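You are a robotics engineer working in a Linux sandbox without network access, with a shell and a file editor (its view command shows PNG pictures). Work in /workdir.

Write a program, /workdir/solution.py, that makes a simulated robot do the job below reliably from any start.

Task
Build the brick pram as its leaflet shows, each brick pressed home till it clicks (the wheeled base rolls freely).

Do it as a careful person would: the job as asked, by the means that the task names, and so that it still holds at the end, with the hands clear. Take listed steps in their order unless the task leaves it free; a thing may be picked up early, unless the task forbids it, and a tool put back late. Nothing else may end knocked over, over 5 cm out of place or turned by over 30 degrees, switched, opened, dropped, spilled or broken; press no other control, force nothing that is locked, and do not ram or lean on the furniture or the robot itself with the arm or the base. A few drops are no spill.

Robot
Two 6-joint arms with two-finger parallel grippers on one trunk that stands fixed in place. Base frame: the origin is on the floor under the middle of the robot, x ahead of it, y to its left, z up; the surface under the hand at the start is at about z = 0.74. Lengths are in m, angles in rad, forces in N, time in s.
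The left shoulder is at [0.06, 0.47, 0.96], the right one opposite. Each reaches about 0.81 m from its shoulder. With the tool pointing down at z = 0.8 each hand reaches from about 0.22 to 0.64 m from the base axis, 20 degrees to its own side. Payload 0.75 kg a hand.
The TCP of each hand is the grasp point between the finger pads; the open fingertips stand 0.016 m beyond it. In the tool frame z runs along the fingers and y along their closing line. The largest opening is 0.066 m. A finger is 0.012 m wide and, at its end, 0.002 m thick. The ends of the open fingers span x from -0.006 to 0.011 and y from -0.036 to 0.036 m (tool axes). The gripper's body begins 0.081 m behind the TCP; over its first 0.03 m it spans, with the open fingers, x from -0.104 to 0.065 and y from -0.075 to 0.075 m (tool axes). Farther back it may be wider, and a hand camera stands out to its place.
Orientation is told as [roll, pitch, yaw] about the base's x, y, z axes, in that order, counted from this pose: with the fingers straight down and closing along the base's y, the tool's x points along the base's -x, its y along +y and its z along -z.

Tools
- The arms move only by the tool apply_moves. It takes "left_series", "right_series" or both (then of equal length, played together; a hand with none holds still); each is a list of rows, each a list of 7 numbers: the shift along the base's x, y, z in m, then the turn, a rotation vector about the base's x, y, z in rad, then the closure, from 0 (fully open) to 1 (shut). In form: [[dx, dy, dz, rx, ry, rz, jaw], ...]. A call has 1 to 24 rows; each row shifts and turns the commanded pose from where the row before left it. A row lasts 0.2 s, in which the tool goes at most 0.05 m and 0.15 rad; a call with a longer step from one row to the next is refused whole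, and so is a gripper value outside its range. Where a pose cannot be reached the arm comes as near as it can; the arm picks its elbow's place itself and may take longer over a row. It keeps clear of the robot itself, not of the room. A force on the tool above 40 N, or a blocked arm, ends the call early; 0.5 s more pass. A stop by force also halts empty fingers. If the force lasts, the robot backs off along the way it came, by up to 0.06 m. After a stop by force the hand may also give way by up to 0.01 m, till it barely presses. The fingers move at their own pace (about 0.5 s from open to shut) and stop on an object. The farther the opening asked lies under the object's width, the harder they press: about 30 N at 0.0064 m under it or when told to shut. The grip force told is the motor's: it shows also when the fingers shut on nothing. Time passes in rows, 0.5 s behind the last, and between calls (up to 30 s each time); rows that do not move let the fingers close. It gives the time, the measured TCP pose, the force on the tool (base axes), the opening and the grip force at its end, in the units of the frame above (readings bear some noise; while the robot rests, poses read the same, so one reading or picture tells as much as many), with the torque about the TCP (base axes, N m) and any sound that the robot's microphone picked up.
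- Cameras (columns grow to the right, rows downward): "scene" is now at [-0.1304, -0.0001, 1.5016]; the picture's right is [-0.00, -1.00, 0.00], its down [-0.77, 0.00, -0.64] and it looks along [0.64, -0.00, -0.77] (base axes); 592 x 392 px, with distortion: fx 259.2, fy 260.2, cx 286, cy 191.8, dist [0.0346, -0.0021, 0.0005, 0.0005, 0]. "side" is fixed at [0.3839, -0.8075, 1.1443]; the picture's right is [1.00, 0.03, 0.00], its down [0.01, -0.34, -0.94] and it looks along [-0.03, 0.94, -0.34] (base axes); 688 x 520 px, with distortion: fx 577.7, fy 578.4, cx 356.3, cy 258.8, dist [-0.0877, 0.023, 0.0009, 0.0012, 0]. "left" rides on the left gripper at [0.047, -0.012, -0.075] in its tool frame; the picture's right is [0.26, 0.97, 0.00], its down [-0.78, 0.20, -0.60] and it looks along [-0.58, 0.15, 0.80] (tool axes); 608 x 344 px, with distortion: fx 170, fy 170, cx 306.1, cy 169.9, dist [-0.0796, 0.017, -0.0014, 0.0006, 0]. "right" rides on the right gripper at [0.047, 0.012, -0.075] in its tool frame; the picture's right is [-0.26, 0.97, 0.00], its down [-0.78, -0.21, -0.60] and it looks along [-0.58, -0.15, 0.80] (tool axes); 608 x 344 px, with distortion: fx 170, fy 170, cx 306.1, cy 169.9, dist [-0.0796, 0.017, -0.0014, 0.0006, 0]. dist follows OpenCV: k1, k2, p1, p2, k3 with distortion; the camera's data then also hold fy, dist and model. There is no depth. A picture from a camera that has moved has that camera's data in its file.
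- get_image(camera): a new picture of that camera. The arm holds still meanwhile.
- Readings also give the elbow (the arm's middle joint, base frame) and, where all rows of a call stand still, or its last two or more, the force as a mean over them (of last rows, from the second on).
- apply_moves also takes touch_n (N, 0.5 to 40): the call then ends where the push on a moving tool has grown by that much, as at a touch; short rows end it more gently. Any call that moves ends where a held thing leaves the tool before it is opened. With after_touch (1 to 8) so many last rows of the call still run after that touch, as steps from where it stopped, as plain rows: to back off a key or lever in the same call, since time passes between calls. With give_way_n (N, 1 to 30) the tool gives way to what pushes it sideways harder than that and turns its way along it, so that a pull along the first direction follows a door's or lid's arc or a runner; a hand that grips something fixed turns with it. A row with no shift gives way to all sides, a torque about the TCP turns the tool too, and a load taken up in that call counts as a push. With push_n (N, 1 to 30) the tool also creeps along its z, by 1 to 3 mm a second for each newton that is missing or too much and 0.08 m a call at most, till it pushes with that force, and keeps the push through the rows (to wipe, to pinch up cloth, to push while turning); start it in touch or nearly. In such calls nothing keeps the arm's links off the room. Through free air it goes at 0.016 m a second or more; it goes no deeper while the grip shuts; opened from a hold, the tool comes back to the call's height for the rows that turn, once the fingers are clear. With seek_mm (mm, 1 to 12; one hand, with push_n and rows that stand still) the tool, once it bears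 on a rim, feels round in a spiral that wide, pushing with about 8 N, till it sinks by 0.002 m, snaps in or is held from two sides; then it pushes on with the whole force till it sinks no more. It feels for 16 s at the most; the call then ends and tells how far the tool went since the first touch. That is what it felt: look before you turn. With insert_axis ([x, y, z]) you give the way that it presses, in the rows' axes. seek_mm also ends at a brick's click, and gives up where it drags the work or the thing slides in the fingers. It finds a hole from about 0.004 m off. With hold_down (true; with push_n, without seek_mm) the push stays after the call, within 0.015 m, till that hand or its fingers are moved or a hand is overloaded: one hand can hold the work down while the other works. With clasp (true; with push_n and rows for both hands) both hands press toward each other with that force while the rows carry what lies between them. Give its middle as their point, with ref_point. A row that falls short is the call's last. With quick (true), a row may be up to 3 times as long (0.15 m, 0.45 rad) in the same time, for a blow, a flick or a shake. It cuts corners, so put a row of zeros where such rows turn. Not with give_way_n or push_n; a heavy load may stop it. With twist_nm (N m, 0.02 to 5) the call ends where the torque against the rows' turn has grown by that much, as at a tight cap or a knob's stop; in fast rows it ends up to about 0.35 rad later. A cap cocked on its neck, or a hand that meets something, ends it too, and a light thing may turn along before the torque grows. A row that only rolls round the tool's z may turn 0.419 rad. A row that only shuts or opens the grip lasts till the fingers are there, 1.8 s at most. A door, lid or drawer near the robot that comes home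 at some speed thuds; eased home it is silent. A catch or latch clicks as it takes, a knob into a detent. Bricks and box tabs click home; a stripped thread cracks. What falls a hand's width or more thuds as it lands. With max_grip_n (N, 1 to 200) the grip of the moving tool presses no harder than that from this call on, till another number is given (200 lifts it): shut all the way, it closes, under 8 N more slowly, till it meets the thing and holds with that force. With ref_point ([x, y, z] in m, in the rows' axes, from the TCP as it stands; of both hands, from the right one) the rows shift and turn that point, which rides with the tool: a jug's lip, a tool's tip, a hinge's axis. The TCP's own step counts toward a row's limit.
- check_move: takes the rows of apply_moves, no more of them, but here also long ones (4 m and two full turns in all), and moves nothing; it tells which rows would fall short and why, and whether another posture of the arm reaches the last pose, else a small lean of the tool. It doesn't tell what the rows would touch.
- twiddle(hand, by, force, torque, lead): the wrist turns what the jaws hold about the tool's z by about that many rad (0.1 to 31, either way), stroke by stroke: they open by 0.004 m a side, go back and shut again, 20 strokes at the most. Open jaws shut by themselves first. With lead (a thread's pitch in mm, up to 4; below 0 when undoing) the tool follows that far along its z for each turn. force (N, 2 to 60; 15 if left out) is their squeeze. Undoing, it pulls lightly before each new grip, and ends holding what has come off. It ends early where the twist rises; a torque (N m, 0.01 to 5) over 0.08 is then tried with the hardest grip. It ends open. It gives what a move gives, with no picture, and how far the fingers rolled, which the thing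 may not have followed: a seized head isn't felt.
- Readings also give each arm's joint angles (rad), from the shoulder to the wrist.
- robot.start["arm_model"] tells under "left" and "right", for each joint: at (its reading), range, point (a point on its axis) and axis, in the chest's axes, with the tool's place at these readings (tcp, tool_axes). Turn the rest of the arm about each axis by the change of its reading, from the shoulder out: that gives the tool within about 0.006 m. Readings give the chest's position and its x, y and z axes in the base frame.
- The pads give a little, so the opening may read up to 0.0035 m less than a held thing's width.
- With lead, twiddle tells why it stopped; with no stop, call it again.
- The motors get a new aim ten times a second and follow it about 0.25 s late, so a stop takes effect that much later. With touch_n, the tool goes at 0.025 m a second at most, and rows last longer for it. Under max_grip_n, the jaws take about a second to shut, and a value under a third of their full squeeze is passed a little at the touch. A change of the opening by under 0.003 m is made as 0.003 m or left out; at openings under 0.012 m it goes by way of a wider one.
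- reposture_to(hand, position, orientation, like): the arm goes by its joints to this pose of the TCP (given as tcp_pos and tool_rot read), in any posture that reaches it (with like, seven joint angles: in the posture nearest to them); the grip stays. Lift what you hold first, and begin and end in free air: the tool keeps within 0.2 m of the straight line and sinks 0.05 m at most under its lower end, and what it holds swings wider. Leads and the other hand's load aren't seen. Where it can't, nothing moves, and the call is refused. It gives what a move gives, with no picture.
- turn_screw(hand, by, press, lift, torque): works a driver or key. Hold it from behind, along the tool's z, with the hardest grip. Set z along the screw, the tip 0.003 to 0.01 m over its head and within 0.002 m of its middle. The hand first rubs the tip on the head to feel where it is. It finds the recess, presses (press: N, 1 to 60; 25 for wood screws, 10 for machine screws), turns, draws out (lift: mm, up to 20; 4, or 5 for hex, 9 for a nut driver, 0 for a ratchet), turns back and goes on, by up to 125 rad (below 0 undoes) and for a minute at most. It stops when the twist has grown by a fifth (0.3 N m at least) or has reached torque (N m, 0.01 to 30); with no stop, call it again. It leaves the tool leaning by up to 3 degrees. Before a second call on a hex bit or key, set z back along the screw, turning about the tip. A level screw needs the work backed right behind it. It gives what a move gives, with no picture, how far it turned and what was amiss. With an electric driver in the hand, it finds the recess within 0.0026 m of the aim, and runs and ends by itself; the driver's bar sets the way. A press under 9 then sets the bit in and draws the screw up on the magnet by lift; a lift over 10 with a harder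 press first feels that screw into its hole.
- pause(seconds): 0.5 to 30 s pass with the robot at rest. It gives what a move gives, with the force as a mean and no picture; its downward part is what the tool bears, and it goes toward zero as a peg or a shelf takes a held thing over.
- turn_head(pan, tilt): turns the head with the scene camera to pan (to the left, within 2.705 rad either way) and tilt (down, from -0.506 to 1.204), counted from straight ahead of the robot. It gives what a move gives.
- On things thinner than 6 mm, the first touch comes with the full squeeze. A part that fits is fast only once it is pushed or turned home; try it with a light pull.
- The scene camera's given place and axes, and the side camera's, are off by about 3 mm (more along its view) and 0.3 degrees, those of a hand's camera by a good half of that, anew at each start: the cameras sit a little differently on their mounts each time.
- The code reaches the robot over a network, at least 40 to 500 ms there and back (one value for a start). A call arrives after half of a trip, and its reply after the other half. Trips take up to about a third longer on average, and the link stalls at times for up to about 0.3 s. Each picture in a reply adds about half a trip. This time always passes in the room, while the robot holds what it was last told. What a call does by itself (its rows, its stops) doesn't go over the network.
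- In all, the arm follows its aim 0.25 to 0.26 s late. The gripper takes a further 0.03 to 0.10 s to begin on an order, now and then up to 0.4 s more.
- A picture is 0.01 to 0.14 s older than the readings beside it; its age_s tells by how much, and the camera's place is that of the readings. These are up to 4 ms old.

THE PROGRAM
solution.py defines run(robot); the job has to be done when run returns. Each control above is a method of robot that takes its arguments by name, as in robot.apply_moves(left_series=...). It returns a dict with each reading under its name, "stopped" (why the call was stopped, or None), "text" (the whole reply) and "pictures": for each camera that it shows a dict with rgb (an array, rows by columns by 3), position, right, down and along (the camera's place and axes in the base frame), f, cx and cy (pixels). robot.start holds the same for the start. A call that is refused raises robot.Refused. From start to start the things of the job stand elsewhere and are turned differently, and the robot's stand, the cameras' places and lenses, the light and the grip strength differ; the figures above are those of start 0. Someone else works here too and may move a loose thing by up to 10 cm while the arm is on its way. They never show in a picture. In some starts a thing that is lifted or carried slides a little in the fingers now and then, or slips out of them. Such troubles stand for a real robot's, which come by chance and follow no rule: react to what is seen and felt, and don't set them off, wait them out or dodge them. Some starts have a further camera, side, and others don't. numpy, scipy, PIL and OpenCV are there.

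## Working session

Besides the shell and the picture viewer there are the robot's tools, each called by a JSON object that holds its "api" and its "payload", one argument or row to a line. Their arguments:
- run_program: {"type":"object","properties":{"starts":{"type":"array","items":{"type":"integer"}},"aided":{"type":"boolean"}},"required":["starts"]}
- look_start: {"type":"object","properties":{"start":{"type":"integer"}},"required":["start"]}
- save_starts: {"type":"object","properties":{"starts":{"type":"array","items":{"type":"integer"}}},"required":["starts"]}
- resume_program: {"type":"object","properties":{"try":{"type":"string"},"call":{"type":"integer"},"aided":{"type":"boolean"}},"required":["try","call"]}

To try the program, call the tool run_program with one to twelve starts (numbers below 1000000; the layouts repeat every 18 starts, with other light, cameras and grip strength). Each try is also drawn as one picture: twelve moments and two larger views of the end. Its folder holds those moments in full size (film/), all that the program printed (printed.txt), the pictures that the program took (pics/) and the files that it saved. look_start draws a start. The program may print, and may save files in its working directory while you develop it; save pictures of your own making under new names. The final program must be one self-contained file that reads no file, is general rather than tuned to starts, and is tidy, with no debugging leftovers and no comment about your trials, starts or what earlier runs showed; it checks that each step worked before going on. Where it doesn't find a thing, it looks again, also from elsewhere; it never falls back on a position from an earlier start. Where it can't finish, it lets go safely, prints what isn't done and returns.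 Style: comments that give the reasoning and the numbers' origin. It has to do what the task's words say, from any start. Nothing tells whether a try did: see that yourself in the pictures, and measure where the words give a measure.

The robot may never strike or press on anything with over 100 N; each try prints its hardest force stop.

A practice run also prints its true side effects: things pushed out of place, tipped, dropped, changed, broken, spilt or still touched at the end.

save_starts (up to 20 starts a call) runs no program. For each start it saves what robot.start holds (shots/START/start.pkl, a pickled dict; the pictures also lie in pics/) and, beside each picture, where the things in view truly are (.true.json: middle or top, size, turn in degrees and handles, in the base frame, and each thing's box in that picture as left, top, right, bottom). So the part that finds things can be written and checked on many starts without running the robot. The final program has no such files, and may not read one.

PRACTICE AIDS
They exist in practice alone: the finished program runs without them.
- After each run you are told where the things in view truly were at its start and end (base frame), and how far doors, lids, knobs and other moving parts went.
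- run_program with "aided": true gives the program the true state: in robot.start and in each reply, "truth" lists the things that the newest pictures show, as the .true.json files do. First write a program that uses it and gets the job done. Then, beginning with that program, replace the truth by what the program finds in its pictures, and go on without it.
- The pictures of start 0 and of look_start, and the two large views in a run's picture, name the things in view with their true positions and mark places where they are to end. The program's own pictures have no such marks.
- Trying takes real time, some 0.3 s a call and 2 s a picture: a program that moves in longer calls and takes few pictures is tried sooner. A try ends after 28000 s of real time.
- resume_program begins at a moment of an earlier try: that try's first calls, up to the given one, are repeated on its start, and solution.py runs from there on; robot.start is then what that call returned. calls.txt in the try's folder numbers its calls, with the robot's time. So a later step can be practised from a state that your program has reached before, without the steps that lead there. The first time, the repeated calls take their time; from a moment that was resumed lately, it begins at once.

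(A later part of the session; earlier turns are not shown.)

```bash
cd /workdir && cat src/f_hand.py src/g_plan.py
```

```text
# ---------------------------------------------------------------------------------------------
# A hand with its camera
# ---------------------------------------------------------------------------------------------

# The left camera's place and axes (right, down, along) in the tool's frame, as the task gives
# them; the right one is its mirror image.
LEFT_MOUNT = pose(np.array([[0.2559, -0.7756, -0.5770], [0.9667, 0.2052, 0.1529],
                            [-0.0002, -0.5969, 0.8023]]), (0.0471, -0.0125, -0.076))
RIGHT_MOUNT = np.diag([1, -1, 1, 1]) @ LEFT_MOUNT @ np.diag([-1, 1, 1, 1])


class Hand(Arm):
    def __init__(self, robot, side):
        super().__init__(robot, side)
        self.nominal_mount = self.mount = LEFT_MOUNT if side == "left" else RIGHT_MOUNT
        self.mount_errors = []
        self.board_colour = None
        self.held = None        # the pose of the thing in the fingers, in the tool's frame
        self.docked = False     # that thing is on the pram's studs and may cling to them

    def look(self):
        view = View(self.call("get_image", camera=self.side)["pictures"][self.side])
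        if self.width > 0.064 and self.held is None and len(self.mount_errors) < 7:
            self._calibrate(view)
        view.pose = self.tool @ self.mount
        for side in (-1, 1):
            wedge = np.vstack([finger_section(self.width, side, h) for h in (0, 62 * MM)])
            for corners in (wedge, finger_knuckle(self.width, side)):
                fill_hull(view.blind, view.project(self.tool, corners), 1)
        view.blind = grown(view.blind, 3)
        colour = view.board_colour()
        self.board_colour = self.board_colour if colour is None else colour
        if self.board_colour is None:
            raise Setback(f"the {self.side} camera does not see the board")
        view.sort_colours(self.board_colour)
        return view

    def _calibrate(self, view):
        """The camera sits some millimetres off its given place.  The open fingertips show by how
        much; the median keeps out a picture with something dark behind them."""
        view.pose = self.nominal_mount
        tool = locate(view, finger_outline(self.width), np.eye(4), spread(2.6 * MM, 0.2 * DEG))
        self.mount_errors.append(offset(np.eye(4), tool))
        self.mount = inverse(nudged(np.eye(4), np.median(self.mount_errors, axis=0))) \
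            @ self.nominal_mount

    def register(self, seen, expected, level=True, axes=(1, 1, 1)):
        """Corrects the arm's readings by a thing that was seen elsewhere than expected, and
        gives the thing's pose after that.  The hand truly leans by up to 6 degrees, so a thing
        that is known to lie level tells where down is.  The readings' place is good to a
        centimetre or so; what is left over is the thing's own."""
        R = turn(np.cross(seen[:3, :3] @ expected[2, :3], Z) * level)
        if np.linalg.norm(rotvec(R @ self.lean)) > 11 * DEG:
            raise Setback("it does not lie level")
        tool = pose(R, seen[:3, 3] - R @ seen[:3, 3]) @ self.tool
        self.lean = R @ self.lean
        bias = tool[:3, 3] - self.read_pose[:3, 3]
        self.bias = np.clip(bias + (expected[:3, 3] - seen[:3, 3]) * axes, -0.025, 0.025)
        return pose(R @ seen[:3, :3], seen[:3, 3] + self.bias - bias)

    def response(self, goal, carried):
        """How the frame carried (given in the tool's) moves with each joint, in goal's axes."""
        arm = self.tool[:3, :3] @ carried[:3, 3]
        shift = self.jacobian[:3] + np.cross(self.jacobian[3:].T, arm).T
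        return np.vstack([goal[:3, :3].T @ shift, goal[:3, :3].T @ self.jacobian[3:]])

    def miss(self, goal, carried, drop=0.0):
        """By how much the frame carried would miss goal after sinking by drop.  Only the
        shoulder moves for that, which is exact but follows an arc."""
        miss, response = offset(goal, self.tool @ carried), self.response(goal, carried)
        if drop:
            arc = np.eye(6)
            arc[:2, 2] = -response[:2, SHOULDER] / response[2, SHOULDER]
            miss, response = arc @ miss - np.r_[Z * drop, 0, 0, 0], arc @ response
        return miss, response

    def trim(self, miss, response, tolerance):
        """One step against the miss, with the set of joints that promises to leave least of it:
        each joint that moves adds its own scatter."""
        miss, response = miss / tolerance, response / tolerance[:, None]
        best, least = None, np.inf
        for joints in JOINT_SETS:
            change = np.zeros(6)
            change[joints] = -np.linalg.lstsq(response[:, joints], miss, rcond=None)[0]
            left = np.sum((miss + response @ change) ** 2) \
                + 0.5 * np.sum((response * SCATTER)[:, joints] ** 2)
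            if left < least:
                best, least = change, left
        self.step(best)

    def line_up(self, sight, drop, tolerance, pictures):
        """Trims till the miss is within the tolerance: by the readings, and then by a new picture.
        sight(again) gives the goal and the frame carried, from a new picture if again."""
        for count in range(pictures + 1):
            goal, carried = sight(count > 0)
            if (np.abs(self.miss(goal, carried, drop)[0]) < tolerance).all():
                return True
            for _ in range(5 if count < pictures else 0):
                self.trim(*self.miss(goal, carried, drop), tolerance)
                if (np.abs(self.miss(goal, carried, drop)[0]) < 0.85 * tolerance).all():
                    break
        return False

    def sink(self, goal, carried, depth):
        """Lowers the frame carried along goal's z with the shoulder alone.  The other joints are
        put at ease, so that they don't give way when it touches."""
        change = -depth / self.response(goal, carried)[2, SHOULDER]
        self.move([self.slack_aim(0) + change * np.eye(6)[SHOULDER]], pace=0.004)


# ---------------------------------------------------------------------------------------------
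# Grips and plans
# ---------------------------------------------------------------------------------------------

# tool: the tool's pose in the thing's frame.  entry: how far the fingertips reach under its top.
Grip = namedtuple("Grip", "tool width opening entry tilt")
Plan = namedtuple("Plan", "cost hand item grip goal slot")

# The hand leans about its closing line, with its camera on the high side.  That brings the wrist
# nearer to the shoulder and lets the camera look down on the studs.
TILTS = np.array([20, 28, 12, 35, 3, -8]) * DEG
# At these the camera, which looks across the fingers at 35 degrees, also sees a brick's side.
FLAT_TILTS = np.array([12, 3, -8, -18, -26]) * DEG
LONGEST_STRETCH = 0.583     # shoulder to wrist; the arm is straight at 0.606
PRAM_MARGIN = 0.07          # from the board's front edge to the pram's middle


def make_grip(middle, closing, up, tilt, width, top, lowest):
    """The grip whose pads are on the vertical through middle, with the fingertips' low corner
    at the height lowest.  All in the thing's frame; heights run along up."""
    outward = np.cross(closing, -up)
    R = np.array([outward, closing, -up]).T @ turn(Y * tilt)
    corner = TIP_HALF_WIDTH * abs(np.sin(tilt))
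    tip = middle + up * (lowest + corner - middle @ up)
    tip += outward * min(top - lowest, 10 * MM) / 2 * np.tan(tilt)
    return Grip(pose(R, tip - R @ TIP), width, min(FULL_OPENING, width + 12 * MM), top - lowest,
                tilt)


def slot_grips(slot):
    """The grips with which a brick can go into its slot."""
    kind, closing = slot.kind, slot.pose[:3, :3].T @ slot.closing
    # Pads that close along y let the pram tip about them, so they stay inside its axles.
    x = slot.pose[0, 3]
    inward = (np.clip(x, -26 * MM, 26 * MM) - x) * slot.closing[1]
    # The fingertips must end above the studs beneath, or at least above the bricks beneath.
    lowest = 1.8 * MM if kind.height == PLATE else STUD_HEIGHT + 2.5 * MM
    return [make_grip(slot.pose[0, :3] * inward, side * closing, Z, tilt,
                      2 * np.abs(closing) @ half_size(kind), kind.height, lowest)
            for side in (1, -1) for tilt in (FLAT_TILTS if slot.slim else TILTS)]


def top_presses(slot):
    """The ways to set the shut fingers on a brick in its slot, in the pram's frame.  Their low
    corner bears, toward the pram's middle: between the studs, or on the handle on a stud's rim."""
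    top, inward, presses = slot.pose[2, 3] + slot.kind.height, 2 * MM, []
    if slot.overhangs:
        top, inward = top + STUD_HEIGHT, (STUD_RADIUS + STUD_BORE) / 2
    for side, tilt in itertools.product((1, -1), FLAT_TILTS if slot.overhangs else TILTS):
        middle = slot.pose[:3, 3] + np.cross(Z, side * slot.closing) * TIP_HALF_WIDTH * np.sign(tilt)
        middle[0] -= np.sign(slot.pose[0, 3]) * inward
        presses.append(make_grip(middle, side * slot.closing, Z, tilt, 0, top, top))
    return presses


def resting_axis(kind, T):
    """Which way is up in the frame of a brick that lies at T."""
    up = T[2, :3]
    if kind.form == "round" and abs(up[2]) < 0.7:
        return unit(up * (1, 1, 0))
    return np.sign(up) * (np.abs(up) == np.abs(up).max())


def loose_grips(kind, T, tilts):
    """The grips on the middle of a brick, however it lies."""
    half, up = half_size(kind), resting_axis(kind, T)
    middle, reach = Z * half[2], np.abs(up) @ half
    axes = [(axis, 2 * axis @ half) for axis in ((Y,) if kind.form == "slope" else (X, Y))]
    if kind.form == "round":
        axes = [(same[:3, 0], 2 * ROUND_RADIUS) for same in symmetries(kind)[:6]]
        if not up[2]:
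            axes, reach = [(np.cross(up, Z), 2 * ROUND_RADIUS)], ROUND_RADIUS
    lowest = middle @ up + max(-4.5 * MM, 1.8 * MM - reach)
    return [make_grip(middle, side * axis, up, tilt, width, middle @ up + reach, lowest)
            for axis, width in axes if abs(axis @ up) < 0.1 for side in (1, -1) for tilt in tilts]


def pram_grips(built):
    """The grips across the highest part that is as wide as the pram."""
    tops = [(slot.pose[2, 3] + BRICK, slot.pose[0, 3]) for slot in built
            if slot.kind.across == 2 and slot.kind.along == 4]
    top, x = max(tops + [(0, 0)], key=lambda at: (round(at[0] / MM), -abs(at[1])))
    return [make_grip(X * max(x, -26 * MM), side * Y, Z, tilt * DEG, 2 * half_size(BASE)[1], top,
                      top - 10 * MM) for side in (1, -1) for tilt in (20, 10, 30, 0, 36, 42)]


class Planner:
    def __init__(self, table, hands):
        self.table, self.hands = table, hands
        self.failures = []      # (hand, kind, grip) of plans that did not work out

    def is_clear(self, grip, T, ignore=None, margin=3 * MM):
        """Whether the open gripper gets down to a thing at T without touching anything else."""
        points = apply(T @ grip.tool, gripper_points(grip.opening))
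        points = np.vstack([points + Z * height for height in (0, 12 * MM)])
        if points[:, 2].min() < TABLE_Z or \
                ((points[:, 0] < REACH_NEAR) & (points[:, 2] < PLATFORM_Z)).any():
            return False
        things = [(item.shape, item.pose) for item in self.table.items if item is not ignore]
        if ignore is not self.table.pram:
            things.append((self.table.pram, self.table.pram_pose))
        for shape, at in things:
            near = points[(np.linalg.norm(points - at[:3, 3], axis=1) < 0.11)
                          & (points[:, 2] < apply(at, shape.corners())[:, 2].max() + 0.01)]
            if len(near) and shape.distance(apply(inverse(at), near)).min() < margin:
                return False
        return True

    def is_free(self, shape, T, ignore, margin):
        """Whether the shape can stand at T, on the board and apart from everything else."""
        corners = apply(T, shape.corners())
        outline = cv2.convexHull(np.float32(corners[:, :2]))[:, 0]
        if min(self.table.inside_board(corner) for corner in outline) < 12 * MM:
            return False
        others = [apply(item.pose, item.shape.corners())
                  for item in self.table.items if item is not ignore]
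        if ignore is not self.table.pram:
            others.append(apply(self.table.pram_pose, self.table.pram.corners()))
        for other in others:
            theirs = cv2.convexHull(np.float32(other[:, :2]))[:, 0]
            for polygon, points in ((outline, theirs), (theirs, outline)):
                if any(cv2.pointPolygonTest(polygon, point.tolist(), True) > -margin
                       for point in points):
                    return False
        return True

    def _cost(self, hand, kind, grip, start, goal):
        """Lower is better; None if the arm is too short."""
        stretches = [hand.stretch(moved(T @ grip.tool, Z * 0.015)) for T in (start, goal)]
        if max(stretches) > LONGEST_STRETCH:
            return None
        repeats = sum(1 + 2 * np.allclose(grip.tool, old.tool, atol=0.01)
                      for who, what, old in self.failures if who is hand and what == kind)
        return (5 * max(0, stretches[0] - 0.55) + 10 * max(0, stretches[1] - 0.54)
                + 0.4 * abs(abs(grip.tilt) - TILTS[0]) + 0.2 * (grip.tilt < 0) + 0.05 * repeats
                + 0.3 * np.linalg.norm(goal[:3, 3] - start[:3, 3])
                + 0.005 * (3 - np.trace(start[:3, :3].T @ goal[:3, :3])))

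    @staticmethod
    def _has_room(hand, T):
        """Whether the hand can be at T and above it, with roll to spare for corrections."""
        solutions = [hand.kinematics.solve(hand.as_read(moved(T, Z * z))) for z in (0, 0.05)]
        return all(angles is not None and abs(angles[5]) < 2.75 for angles in solutions)

    def _first_sound(self, plans, start=None):
        """The cheapest of the plans that passes the slower checks.  start: the thing's pose, if
        it is not the item's."""
        for plan in sorted((plan for plan in plans if plan.cost is not None),
                           key=lambda plan: plan.cost):
            at = plan.item.pose if start is None else start
            if (self.is_clear(plan.grip, at, plan.item)
                    and (plan.slot or self.is_clear(plan.grip, plan.goal, plan.item))
                    and all(self._has_room(plan.hand, T @ plan.grip.tool)
                            for T in (at, plan.goal))):
                return plan
        return None

    def direct(self, slots, items, start=None):
        """A plan to take one of the upright items straight to one of the slots."""
        plans = []
        for slot, item in itertools.product(slots, items):
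            at = item.pose if start is None else start
            for hand, grip, same in itertools.product(self.hands, slot_grips(slot),
                                                      symmetries(slot.kind)):
                grip = grip._replace(tool=same @ grip.tool)
                goal = self.table.pram_pose @ slot.pose @ inverse(same)
                plans.append(Plan(self._cost(hand, item.kind, grip, at, goal), hand, item, grip,
                                  goal, slot))
        return self._first_sound(plans, start)

    def free_spots(self, item, near):
        """The free places on the board for an item, the nearest first."""
        (x0, y0), (x1, y1) = self.table.board.min(0), self.table.board.max(0)
        spots = [np.array([x, y, BOARD_Z]) for x in np.arange(x0 + 0.045, x1 - 0.04, 0.04)
                 for y in np.arange(y0 + 0.045, y1 - 0.04, 0.04)]
        spots.sort(key=lambda spot: np.linalg.norm(spot - near[:3, 3]))
        return (spot for spot in spots if self.is_free(item.shape, pose(p=spot), item, 0.025))

    @staticmethod
    def set_on(item, R, spot):
        """The pose of an item that is turned by R, with its middle over a spot that it touches."""
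        T = pose(R, spot - R[:, 2] * item.kind.height / 2)
        return moved(T, Z * (spot[2] - apply(T, item.shape.corners())[:, 2].min()))

    def shift(self, item, helps):
        """A plan to put a brick that is hemmed in, turned badly or out of reach elsewhere, at a
        pose that helps."""
        grips = loose_grips(item.kind, item.pose, TILTS)
        level = turn(np.cross(item.pose[:3, :3] @ resting_axis(item.kind, item.pose), Z))
        for spot in self.free_spots(item, item.pose):
            plans = []
            for yaw in np.arange(-135, 181, 45) * DEG:
                goal = self.set_on(item, turn(Z * yaw) @ level @ item.pose[:3, :3], spot)
                if self.is_free(item.shape, goal, item, 0.02) and helps(goal):
                    plans += [Plan(self._cost(hand, item.kind, grip, item.pose, goal), hand, item,
                                   grip, goal, None) for hand in self.hands for grip in grips]
            plan = self._first_sound(plans)
            if plan:
                return plan
        return None

    def stand_up(self, item, start):
        """A plan to give a fallen brick a quarter turn toward upright: the hand takes it leaning
        one way and puts it down leaning the other way.  The gripper's body allows 40 degrees each
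        way; the brick drops the rest by itself."""
        grips = [grip for grip in loose_grips(item.kind, start, np.array([40, -40]) * DEG)
                 if (start[:3, :3] @ turn(grip.tool[:3, 1] * -2 * grip.tilt))[2, 2]
                 > start[2, 2] + 0.5 and self.is_clear(grip, start, item)]
        for spot in itertools.islice(self.free_spots(item, start), 12 if grips else 0):
            plans = []
            for grip, hand, yaw in itertools.product(grips, self.hands, range(-150, 181, 30)):
                R = turn(Z * yaw * DEG) @ start[:3, :3] @ turn(grip.tool[:3, 1] * -2 * grip.tilt)
                goal = self.set_on(item, R, spot)
                if self.is_free(item.shape, goal, item, 0.02):
                    plans.append(Plan(self._cost(hand, item.kind, grip, start, goal), hand, item,
                                      grip, goal, None))
            plan = self._first_sound(plans, start)
            if plan:
                return plan
        return None

    def pram_move(self, gain):
        """A plan to bring the pram to where both arms reach it best.  None if it stands safely
        and would not come nearer by gain."""
        table = self.table

        def farthest(T):
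            return max(np.linalg.norm((T[:3, 3] - hand.kinematics.points[SHOULDER])[:2])
                       for hand in self.hands)

        front = max(table.board[:, 0].min() + PRAM_MARGIN, 0.33)   # hands stay off the platform
        goals = sorted((pose(p=(front + x, y, BOARD_Z + DECK_HEIGHT))
                        for x in np.arange(0, 0.16, 0.015) for y in np.arange(-0.15, 0.16, 0.015)),
                       key=farthest)
        T = table.pram_pose
        wheels = [apply(T, WHEEL_AT * (i, j, 1)) for i in (-1, 1) for j in (-1.3, 1.3)]
        safe = min(map(table.inside_board, wheels)) > 12 * MM and T[0, 0] > np.cos(20 * DEG)
        for goal in goals:
            if safe and farthest(T) < max(0.56, farthest(goal) + gain):
                return None
            if self.is_free(table.pram, goal, table.pram, 0.03):
                plan = self._first_sound(
                    [Plan(self._cost(hand, BASE, grip, T, goal), hand, table.pram, grip, goal, None)
                     for hand in self.hands for grip in pram_grips(table.built)], T)
                if plan:
                    return plan
        return None

    def review(self, slot):
        """A plan to press from above on the brick in a slot."""
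        T = self.table.pram_pose
        return self._first_sound([Plan(self._cost(hand, BASE, grip, T, T), hand, self.table.pram,
                                       grip, T, slot)
                                  for hand in self.hands for grip in top_presses(slot)], T)

    def next_plan(self):
        """What to do next, or None if the next brick isn't seen or can't be had."""
        table = self.table
        if table.doubtful and table.rider is None:
            return self.review(table.doubtful) or self.pram_move(0.01)
        slots = next(filter(None, ([slot for slot in line if slot not in table.built]
                                   for line in LEAFLET)))
        items = [item for item in table.items if item.kind == slots[0].kind]
        if table.doubtful:
            slots = [table.doubtful]
            items = [Item(slots[0].kind, table.pram_pose @ table.rider, True, riding=True)]
        # Once it carries bricks, the pram is moved only if it has got well out of place.
        plan = None if table.doubtful else self.pram_move(0.07 if table.built else 0.02)
        plan = plan or self.direct(slots, [item for item in items if item.upright()])
        for item in items:
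            if item.upright():
                plan = plan or self.shift(item, lambda T: self.direct(slots, [item], T))
            else:
                plan = plan or self.stand_up(item, item.pose) \
                    or self.shift(item, lambda T: self.stand_up(item, T))
        return plan or (self.pram_move(0.01) if items else None)
```

```bash
cd /workdir && sed -n 1,290p src/h_skills.py
```

```text
# ---------------------------------------------------------------------------------------------
# Picking up and putting down
# ---------------------------------------------------------------------------------------------

CARRY_HEIGHT = 0.04     # over the loose bricks, yet so low that one that slips stays near


def tolerance(x, y, z, *angles):
    """From millimetres and degrees."""
    return np.r_[np.array([x, y, z]) * MM, np.array(angles) * DEG]


def find_again(view, shapes, T):
    """The pose of a known thing, with one of these shapes, within a few centimetres of T."""
    fits = []
    for shape in shapes:
        for guess in (spot(view, shape, T, np.arange(-15, 16, 5) * DEG, 0.035).pose, T):
            seen = locate(view, shape, guess, spread(6 * MM, 4 * DEG))
            fits.append((support(view, shape, seen), seen))
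    found, seen = max(fits, key=lambda fit: (fit[0] - 0.3).sum())
    if found.mean() < 0.4:
        raise Setback("it is not where it was")
    return seen


def identify(view, item, kinds, level, slant):
    """From afar, bricks of one colour look alike and a fallen one like an upright one.  From
    close by, the colour suggests what lies there and the edges decide, as gloss can wash a
    colour out.  Gives the kind, its pose as seen and the level pose that it was sought from."""
    foot, guesses = pose(p=(*item.middle()[:2], level)), []
    for kind in dict.fromkeys(kinds):
        for rest in rests(kind):
            span = 360 // len(symmetries(kind)) if abs(rest[2, 2]) > 0.9 else 360
            for first in range(0, span, 90):
                yaws = np.arange(first, min(span, first + 90), 15) * DEG
                guesses.append((kind, spot(view, SHAPES[kind], foot @ rest, yaws, 0.03)))
    least = max(0.6 * max(sighting.score for _, sighting in guesses), 20)
    guesses = [(kind, spot(view, SHAPES[kind], sighting.pose, np.arange(-9, 10, 3) * DEG, 0.006).pose)
               for kind, sighting in guesses if sighting.score > least] + [(item.kind, item.pose)]
    fits = []
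    for kind, guess in guesses:
        seen = locate(view, SHAPES[kind], guess, spread(6 * MM, slant))
        found, colour = support(view, SHAPES[kind], seen), spot(view, SHAPES[kind], seen, [0], MM)
        if found.mean() > 0.6 and colour.fill > -0.4:
            likely = 1 if guess[2, 2] > 0.9 else 0.4       # few bricks have fallen over
            fits.append((likely * (found - 0.6).sum() + 0.02 * colour.score, kind, seen, guess))
    return max(fits, key=lambda fit: fit[0])[1:] if fits else None


class Approach:
    """Guides the empty hand to the planned grip on a thing."""

    def __init__(self, table, plan, shape, T):
        self.table, self.hand, self.grip = table, plan.hand, plan.grip
        self.shape, self.pose, self.up = shape, T, T[2, :3]
        # A brick on the board's edge or loose on the pram may lie aslant, and then tells nothing
        # of where down is.
        sides = [table.inside_board(corner) for corner in apply(T, shape.corners())]
        self.riding = plan.item is not table.pram and plan.item.riding
        self.level = (min(sides) > 3 * MM or max(sides) < -3 * MM) and not self.riding
        # A level frame between the fingertips: x toward the camera, y along the closing line.
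        self.tips = pose(turn(Y * -self.grip.tilt) @ np.diag([1, -1, -1]), TIP)

    def goal(self, height=0.0):
        return self.pose @ self.grip.tool @ self.tips @ pose(p=Z * height)

    def go(self, height, pace=0.012):
        self.hand.travel(self.goal(height) @ inverse(self.tips), pace=pace)

    def sight(self, height, again=True):
        """For Hand.line_up.  The thing may have been nudged sideways, but it lies as it did."""
        if again:
            view, guess = self.hand.look(), levelled(self.pose, self.up)
            seen = locate(view, self.shape, guess, spread(2.5 * MM, 2.5 * DEG))
            self.pose = self.hand.register(seen, guess, level=False, axes=Z)
            if support(view, self.shape, self.pose).mean() < 0.4:
                raise Setback("it is no longer where it was")
        return self.goal(height), self.tips

    def come_near(self):
        """Goes to 3 cm over the thing."""
        hand = self.hand
        if hand.closure:
            hand.open_to(FULL_OPENING)
        near = self.goal(self.grip.entry + 0.03) @ inverse(self.tips)
        path = [moved(near, Z * 0.05), near]
        if hand.stretch(path[0]) > 0.595:
            path[0][:3, 3] -= 0.03 * unit(hand.kinematics.wrist(near) * (1, 1, 0))
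        hand.travel(*path)

    def settle(self):
        """Goes to just over the studs."""
        above = self.grip.entry + STUD_HEIGHT + 4 * MM
        for _ in range(5):
            self.go(above)
            miss, _ = self.hand.miss(*self.sight(above))
            if (np.abs(miss) < tolerance(3, 2.2, 3, 2.5, 3, 3)).all():
                return
        raise Setback("the hand does not settle over it")


class Pickup(Approach):
    """Takes a loose brick or the pram."""

    def __init__(self, table, plan):
        self.item, self.is_pram = plan.item, plan.item is table.pram
        thing = (table.pram, table.pram_pose) if self.is_pram else (plan.item.shape, plan.item.pose)
        super().__init__(table, plan, *thing)

    def run(self):
        hand, grip = self.hand, self.grip
        self.table.rider = None     # if this fails, the pram has to be reviewed anew
        self.come_near()
        view = hand.look()
        if self.is_pram or self.item.inspected:
            seen = find_again(view, [self.shape], self.pose)
        else:
            seen = self.inspect(view)
        self.pose = hand.register(seen, self.pose, self.level)
        self.up = self.pose[2, :3]
        self.settle()
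        if grip.opening < FULL_OPENING:
            hand.open_to(grip.opening)
        else:
            self.thread()
        self.go(0, pace=0.004)
        self.sight(0)
        depth = 0.8 if grip.entry < 6 * MM else 1.3
        if not hand.line_up(lambda again: self.sight(0, again), 0,
                            tolerance(2, 3, depth, 2.5, 3, 4), 4):
            raise Setback("the fingers do not get down beside it")
        miss, _ = hand.miss(self.goal(), self.tips)
        hand.open_to(0)
        if abs(hand.width + MM - grip.width) > 3 * MM:      # the pads give by about 1 mm
            raise Setback("the fingers did not close on it")
        # The pads have centred it and set it square to their closing line.
        hand.held = nudged(self.tips, -miss * (1, 0, 1, 0, 1, 0)) @ inverse(self.tips) \
            @ inverse(grip.tool)
        hand.docked = self.riding

    def inspect(self, view):
        """Looks whether the brick is what and where the survey took it to be.  Gives its pose."""
        item = self.item
        kinds = [slot.kind for slot in self.table.missing() if slot.kind.colour == item.kind.colour]
        fit = identify(view, item, kinds, self.table.level(item.middle()),
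                       (4 if self.level else 7) * DEG)
        if fit is None:
            self.table.phantoms.append(item)
            raise Setback("it is not where it was")
        kind, seen, resting = fit
        seen, resting = min(((seen @ same, resting @ same) for same in symmetries(kind)),
                            key=lambda pair: -np.trace(pair[0][:3, :3].T @ item.pose[:3, :3]))
        as_planned = kind == item.kind and np.linalg.norm(offset(item.pose, seen)[3:]) < 30 * DEG
        found = Item(kind, resting, inspected=True)
        found.pose = moved(resting, (item.middle() - found.middle()) * (1, 1, 0))
        self.table.items[self.table.items.index(item)] = self.item = found
        if not as_planned:
            raise Setback(f"from close by it is a {kind.name} that lies otherwise")
        self.pose = found.pose
        return seen

    def thread(self):
        """Across four studs the open fingers have only 1.2 mm to spare on each side."""
        inside, drop = self.grip.entry - 2 * MM, 5 * MM
        for _ in range(6):
            self.hand.line_up(lambda again: self.sight(inside, again), drop,
                              tolerance(2, 0.5, 1.6, 1.2, 2.5, 1.8), 4)
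            miss, _ = self.hand.miss(self.goal(inside), self.tips)
            self.hand.sink(self.goal(), self.tips, miss[2] + 1.5 * MM)
            miss, _ = self.hand.miss(*self.sight(inside))
            if miss[2] < 0.8 * MM and abs(miss[1]) < 1.8 * MM:
                return
            self.go(inside + drop)
            self.sight(inside)
        raise Setback("the fingers do not get over its ends")


def check_hold(hand, grip):
    if hand.width < grip.width - 4 * MM:
        hand.held = None
        raise Setback("it slipped out of the fingers")


def let_go(hand, opening):
    hand.ease()
    hand.open_to(opening)
    hand.held, hand.docked = None, False
    hand.rise(0.03)


def lift_off(hand):
    """Raises what has been gripped to the height for carrying, or off the pram."""
    hand.rise(max(BOARD_Z + CARRY_HEIGHT + 0.012 - hand.tool[2, 3], 0.025))
    hand.docked = False


def put_down(hand, grip, goal):
    """Sets the held thing on the board, by feel, as its height there is known only roughly."""
    lift_off(hand)
    tool = goal @ inverse(hand.held)
    here = hand.tool
    height = max(here[2, 3], tool[2, 3] + CARRY_HEIGHT)
    hand.travel(moved(here, Z * (height - here[2, 3])), moved(tool, Z * (height - tool[2, 3])),
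                pace=0.025)
    hand.travel(moved(tool, Z * 10 * MM), pace=0.012)
    for _ in range(8):
        check_hold(hand, grip)
        hand.travel(moved(hand.tool, Z * -4 * MM), pace=0.003)
        if hand.load() > 4:
            break
    let_go(hand, grip.opening)


# ---------------------------------------------------------------------------------------------
# Fitting a brick
# ---------------------------------------------------------------------------------------------

# Studs enter a brick only within about 0.45 mm of the right place; it then drops by 0.9 mm.
CATCH, DROP = 0.45 * MM, 0.9 * MM
# The camera's error in the brick's place along the pram, anew for each grip: measured as
# 0.15 +- 0.4 mm on bricks that had dropped in.
ERRORS = np.linspace(-1.5, 1.5, 61) * MM
LIKELIHOODS = np.exp(-0.5 * ((ERRORS - 0.15 * MM) / (0.4 * MM)) ** 2)


def catches(error):
    """The chance that the studs catch a brick that is so far off."""
    return 0.8 * np.exp(-(error / CATCH) ** 4)


class Fitting:
    """Takes the held brick to its slot and presses it home."""

    def __init__(self, table, plan):
        self.table, self.hand, self.grip, self.slot = table, plan.hand, plan.grip, plan.slot
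        self.shape, self.gripped = SHAPES[plan.slot.kind], plan.hand.held
        self.pram_pose, self.pram_support = table.pram_pose, 0.7
        # Turns the brick's frame so that it has the pram's axes when the brick is in place.
        self.square = pose(plan.goal[:3, :3].T @ table.pram_pose[:3, :3])
        self.likelihoods = LIKELIHOODS.copy()
        self.clicks, self.pops = plan.hand.clicks, plan.hand.pops
        # The brick is set down on the side away from any neighbour and slid across the pram, by
        # this much more than the camera says.
        self.side = np.sign(self.slot.pose[1, 3]) or 1
        self.doubt = (1.8 if self.slot.slim else 0.9) * MM
        # Heights are seen up to 1.3 mm off, so they are judged against that seen on the studs.
        self.on_studs, self.hand_on_studs = STUD_HEIGHT, plan.hand.read_pose[2, 3]

    def seat(self, height=0.0):
        return self.pram_pose @ pose(p=self.slot.pose[:3, 3] + Z * height)

    def carried(self):
        return self.hand.held @ self.square

    def gap(self):
        return offset(self.seat(), self.hand.tool @ self.carried())

    def clicked(self):
        return self.hand.clicks > self.clicks

    def sunk(self):
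        gap = self.gap()
        return np.linalg.norm(gap[:2]) < 2.5 * MM \
            and -2.5 * MM < gap[2] < max(STUD_HEIGHT / 2, self.on_studs - 2.6 * MM)

    def see_brick(self, view):
        """Each fit starts from the pose in which the brick was gripped, or the small errors of
        fit upon fit would add up.  A brick that has slid in the fingers is sought afresh."""
        hand, shape = self.hand, self.shape
        check_hold(hand, self.grip)
        view.screens = [(self.table.pram, self.pram_pose, 0)]
        guess = hand.tool @ self.gripped
        seen = locate(view, shape, guess, spread(1.5 * MM, 2.5 * DEG))
        if np.linalg.norm(offset(guess, seen)[:3]) > 2.5 * MM \
                or support(view, shape, seen).mean() < 0.5:
            seen = max(seen, locate(view, shape, seen, spread(4 * MM, 6 * DEG)),
                       key=lambda T: support(view, shape, T).mean())
            self.gripped = inverse(hand.tool) @ seen
        hand.held = inverse(hand.tool) @ seen
        view.screens = [(shape, seen, 0.7 * MM)]
        return seen

    def look(self):
        """Measures brick and pram.  Gives whether the pram stands on its four wheels; a brick
        that touches it may tip it or lift it."""
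        hand, pram = self.hand, self.table.pram
        view = hand.look()
        self.see_brick(view)
        seen = locate(view, pram, self.pram_pose, spread(2.5 * MM, 2 * DEG))
        if support(view, pram, seen).mean() < 0.85 * self.pram_support:
```

```bash
cd /workdir && sed -n 290,530p src/h_skills.py; cat src/i_main.py
```

```text
        if support(view, pram, seen).mean() < 0.85 * self.pram_support:
            try:
                seen = find_again(view, [pram], levelled(self.pram_pose))
            except Setback:
                if hand.docked:
                    return False
                raise
        self.pram_support = max(support(view, pram, seen).mean(), 0.6)
        self.table.pram_pose = levelled(seen)
        self.table.pram_pose[2, 3] = BOARD_Z + DECK_HEIGHT
        self.pram_pose = seen if hand.docked else hand.register(seen, self.table.pram_pose, axes=Z)
        return self.pram_pose[2, 2] > np.cos(3 * DEG)

    def run(self):
        self.table.doubtful = self.slot
        if self.hand.docked and not self.lift():    # it was gripped on the pram, and is stuck
            return self.finish()
        self.come_near()
        self.come_down()
        for _ in range(12):
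            if not self.line_up():
                continue
            if self.touch() and self.slide() and self.press():
                return self.leave()
            if not self.lift():
                return self.finish()
        raise Setback("the brick does not go onto its studs")

    def come_near(self):
        """Carries the brick low as far as it can, then over the pram, and finds that."""
        hand, pram = self.hand, self.table.pram
        lift_off(hand)
        self.see_brick(hand.look())
        height = max(pram.corners()[:, 2].max() - self.slot.pose[2, 3], 0) + 24 * MM
        over = self.seat(height) @ inverse(self.carried())
        away = (hand.tool[:3, 3] - over[:3, 3]) * (1, 1, 0)
        path = [moved(over, unit(away) * min(0.1, np.linalg.norm(away))), over]
        if np.linalg.norm(away) > 0.18:
            path.insert(0, moved(over, unit(away) * 0.16 + Z * (hand.tool[2, 3] - over[2, 3])))
        hand.travel(*path, pace=0.03)
        view = hand.look()
        view.blind = np.maximum(view.blind, view.silhouette(self.shape, self.see_brick(view)))
        self.pram_pose = hand.register(find_again(view, [pram], self.pram_pose), self.pram_pose)

    def sight(self, place):
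        """For Hand.line_up, toward a place that is given from the seat."""
        def sight(again):
            if again:
                self.look()
            return nudged(self.seat(), place), self.carried()
        return sight

    def come_down(self):
        """To just over the neighbours, then past them to just over the studs."""
        berth = self.slot.berth
        for height, aside in ((BRICK + 11 * MM if berth.any() else 17 * MM, 2.1 * MM),
                              (10 * MM, 0.9 * MM)):
            place = np.r_[berth * (aside + self.doubt), height, 0, 0, 0]
            self.hand.travel(nudged(self.seat(), place) @ inverse(self.carried()), pace=0.008)
            self.look()
            if not self.hand.line_up(self.sight(place), 0, tolerance(1.8, 1.8, 4, 2, 2, 2.5), 4):
                raise Setback("the brick does not settle over its place")

    def waist(self):
        """How the brick moves over the pram as the waist turns."""
        return self.hand.response(self.seat(), self.carried())[:, WAIST]

    def line_up(self):
        """Along x the brick has to be right before it touches, since the pram then rolls along
        with it; the aim is the place with the best chance after the tries so far."""
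        ahead = ERRORS[np.argmax(catches(ERRORS[:, None] - ERRORS) @ self.likelihoods)]
        aside = self.side * (self.doubt + 0.8 * MM)
        # Its top leans away from a neighbour that it slides toward, so as not to meet it early.
        place = np.array([ahead, aside, STUD_HEIGHT, -self.slot.berth[1] * 1.5 * DEG, 0,
                          aside * self.waist()[5] / self.waist()[1]])
        # A turn may put the outermost studs off by 0.2 mm sideways and by 0.35 mm in height.
        span = (self.slot.extent - 0.99) * PITCH / 2
        limits = tolerance(0.25, 0.9, 1.8, 1.2, 1.2, 6)
        limits[3:] = np.minimum(limits[3:], MM * np.r_[0.35 / span[::-1], 0.2 / span.max()])
        return self.hand.line_up(self.sight(place), 3.6 * MM, limits, 4)

    def set_down(self):
        """Lowers the brick till it bears lightly.  Gives whether the pram stays level."""
        hand, load = self.hand, 2 if self.slot.overhangs else 2.5
        clearance = max(0, hand.read_pose[2, 3] - self.hand_on_studs)
        hand.docked, self.clicks = True, hand.clicks
        hand.sink(self.seat(), self.carried(), clearance + 0.8 * MM * load)
        hand.bear(load, 8)
        return self.look()

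    def touch(self):
        self.hand_on_studs = self.hand.read_pose[2, 3] - (self.gap()[2] - STUD_HEIGHT)
        level = self.set_down()
        self.on_studs = min(self.gap()[2], STUD_HEIGHT + MM) if level else STUD_HEIGHT
        return level

    def slide(self):
        """Slides the brick across the studs, which the waist does at a constant height.  Gives
        whether it dropped in or stuck there."""
        hand, side, waist = self.hand, self.side, self.waist()[1]
        first = gap = self.gap()
        if catches(first[0] - ERRORS) @ self.likelihoods < 0.06 * self.likelihoods.sum():
            return False
        edge = hand.edges()[int(side * waist > 0), WAIST]
        slack, strain = (hand.angles - hand.aim)[WAIST] + edge, 0.0
        # The arm bends by 3 or 4 mm before a brick begins to slide.
        while strain < 6 * MM and side * gap[1] > 0.2 * MM - self.doubt:
            step = np.clip(side * gap[1] + self.doubt, MM, 1.8 * MM)
            hand.urge(WAIST, slack - side * step / waist)
            if not self.look():
                return False
            last, gap = gap, self.gap()
            slack, strain = 0, strain + step - side * (last[1] - gap[1])
            if abs(gap[1]) < self.doubt and gap[2] < first[2] - DROP / 2:
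                return True
        if abs(gap[1]) < self.doubt and strain >= 6 * MM:
            return True
        self.likelihoods *= 1 - catches((first[0] + gap[0]) / 2 - ERRORS)
        return False

    def lift(self):
        """Raises the brick a little.  Gives whether it came free; if the studs have entered, the
        pram comes along."""
        hand = self.hand
        start = max(hand.read_pose[2, 3], self.hand_on_studs - 2 * MM)
        hand.move([hand.slack_aim(1)], pace=0.012)
        for wanted in (2 * MM, 4 * MM, 6 * MM, 8 * MM):
            for _ in range(12):
                if hand.read_pose[2, 3] < start + wanted:
                    hand.urge(SHOULDER, -0.004)
            level, gap = self.look(), self.gap()
            if level and gap[2] > self.on_studs + 1.8 * MM or np.abs(gap[:2]).max() > PITCH / 2:
                hand.docked = False
                return True
            if wanted > 5 * MM and gap[2] < self.on_studs:
                break
        return False

    def press(self, stuck=False):
        """Presses harder step by step till the click, short of the robot's stop at 40 N.  A stud
        takes up to 4.5 N.  Gives whether the brick went down.

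        Each degree that the pram tips puts the handle 1.5 mm farther beyond the axle, and it then
        shoots from under a brick that merely rests on its studs."""
        hand, start, studs = self.hand, self.hand.read_pose, self.slot.studs
        loads = np.arange(3, 3.5 + 3.5 * studs, 2.5) if self.slot.overhangs \
            else np.arange(8, min(42, 14 + 5 * studs), 4)
        for load in loads:
            if hand.push(start, load) or not self.look() or hand.force > 33:
                break
            tipped = self.slot.overhangs and self.pram_pose[2, 0] < -1.2 * DEG
            if (self.clicked() if self.sunk() else tipped and not stuck):
                break
        return self.sunk()

    def finish(self):
        """Presses a brick that is stuck on its studs."""
        self.set_down()
        self.press(stuck=True)
        self.leave()

    def leave(self):
        """The brick is left for review if no click was heard, as happens between two calls, or
        if anything was heard coming loose: the handle stands on two single studs."""
        hand, grip = self.hand, self.grip
        home = self.sunk() and self.clicked()
        # Beside the pink plate the fingertips stand between studs and have little room.
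        let_go(hand, grip.width + 3.5 * MM if self.slot.kind == PINK_PLATE else grip.opening)
        if home and hand.pops == self.pops:
            self.table.fill(self.slot)


class Review(Approach):
    """Looks after a brick that may have been left on the pram without a click.  If it is in its
    slot, the shut fingers press it home from above, where they cannot slip along it."""

    def __init__(self, table, plan):
        self.slot = plan.slot
        super().__init__(table, plan, table.pram_shapes()[1], table.pram_pose)

    def find_brick(self):
        """The brick's pose in its slot's frame, or None if it is not near there."""
        view, shape = self.hand.look(), SHAPES[self.slot.kind]
        self.pose = self.hand.register(find_again(view, self.table.pram_shapes(), self.pose),
                                       self.pose)
        view.pose = self.hand.tool @ self.hand.mount
        view.screens = [(self.table.pram, self.pose, 0)]
        seat = self.pose @ self.slot.pose
        brick = locate(view, shape, moved(seat, Z * 2 * MM), tolerance(0.5, 0.5, 2.5, 1, 1, 1))
        if support(view, shape, brick).mean() > 0.65 and offset(seat, brick)[2] > -2 * MM:
            return inverse(seat) @ brick
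        fit = identify(view, Item(self.slot.kind, moved(seat, Z * 2 * MM)), [self.slot.kind],
                       seat[2, 3] + STUD_HEIGHT, 4 * DEG)
        return fit and inverse(seat) @ fit[1]

    def in_slot(self, brick):
        return brick is not None and brick[2, 2] > np.cos(8 * DEG) \
            and np.linalg.norm(brick[:2, 3]) < 1.5 * MM

    def run(self):
        table = self.table
        self.come_near()
        brick, clicked = self.find_brick(), False
        if self.in_slot(brick):
            clicked = self.press()
            brick = self.find_brick()
        # A brick whose click went unheard is flush and stays silent now.
        if self.in_slot(brick) and brick[2, 3] < STUD_HEIGHT / (1.5 if clicked else 2.5):
            return table.fill(self.slot)
        if brick is None:
            table.doubtful = None
        else:
            table.rider = self.slot.pose @ brick

    def press(self):
        """Gives whether the brick clicked.  The last push is quick enough to get past the
        robot's stop at 40 N, and ends at 50 N.  The handle gets less than would tip the pram,
        and all of that, as a click there may be a lower brick's."""
        hand = self.hand
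        hand.open_to(0)
        self.settle()
        hand.line_up(lambda again: self.sight(0, again), 6 * MM, tolerance(1, 1.2, 2, 3, 3, 4), 5)
        hand.sink(self.goal(), self.tips, 4 * MM)
        clicks, overhangs = hand.clicks, self.slot.overhangs
        hand.bear(2 if overhangs else 3, 8)
        start, forces = hand.read_pose, (4, 6.5, 8) if overhangs else (10, 17, 24, 30, 50)
        for force in forces[:1 + self.slot.studs // 2]:
            if hand.push(start, force, 0.003 if force < 40 else 0.012) \
                    or hand.clicks > clicks and not overhangs:
                break
        hand.ease()
        hand.rise(0.03)
        hand.open_to(FULL_OPENING)
        return hand.clicks > clicks


# ---------------------------------------------------------------------------------------------
# The whole job
# ---------------------------------------------------------------------------------------------

MOST_SETBACKS = 12      # without a brick fitted in between


class Builder:
    def __init__(self, robot):
        self.robot = robot
        self.hands = [Hand(robot, "left"), Hand(robot, "right")]
        self.table = Table()
        self.planner = Planner(self.table, self.hands)

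    def survey(self):
        for hand in self.hands:
            if not hand.parked:
                hand.park()
        self.table.survey(View(self.robot.get_image(camera="scene")["pictures"]["scene"]))

    def carry_out(self, plan):
        if plan.slot and plan.item is self.table.pram:
            return Review(self.table, plan).run()
        pickup = Pickup(self.table, plan)
        pickup.run()
        if plan.slot:
            return Fitting(self.table, plan).run()
        put_down(plan.hand, plan.grip, plan.goal)
        if pickup.is_pram:
            self.table.pram_pose = plan.goal
        else:
            pickup.item.inspected, self.table.doubtful = False, None

    def tidy_up(self, plan):
        """After a setback: puts a held brick back on the board and takes the hand away."""
        hand = plan.hand
        try:
            if hand.held is not None and hand.width > plan.grip.width - 4 * MM and not hand.docked:
                hand.ease()
                hand.rise(0.025)
                put_down(hand, plan.grip, plan.item.pose)
                self.table.doubtful = None
                return
        except Setback as setback:
            print(f"It could not be put back: {setback}.")
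        let_go(hand, max(hand.width, plan.grip.opening))

    def run(self):
        self.robot.turn_head(pan=0.0, tilt=0.98)    # the middle of the table, from the head
        setbacks = 0
        while self.table.missing() and setbacks < MOST_SETBACKS:
            plan = None
            try:
                self.survey()
                plan = self.planner.next_plan()
                if plan is None:
                    self.table.phantoms = []
                    raise Setback("the next brick is not in view or out of reach")
                self.carry_out(plan)
                setbacks = 0 if plan.slot else setbacks + 0.5
            except Setback as setback:
                print(f"Setback at the {self.table.missing()[0]}: {setback}.")
                setbacks += 1
                if plan:
                    kind = BASE if plan.item is self.table.pram else plan.item.kind
                    self.planner.failures.append((plan.hand, kind, plan.grip))
                    self.tidy_up(plan)
        for hand in self.hands:
            if not hand.parked:
                hand.park()
        missing = self.table.missing()
        print("Not fitted: " + ", ".join(map(str, missing)) if missing else "The pram is built.")


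def run(robot):
    Builder(robot).run()
```

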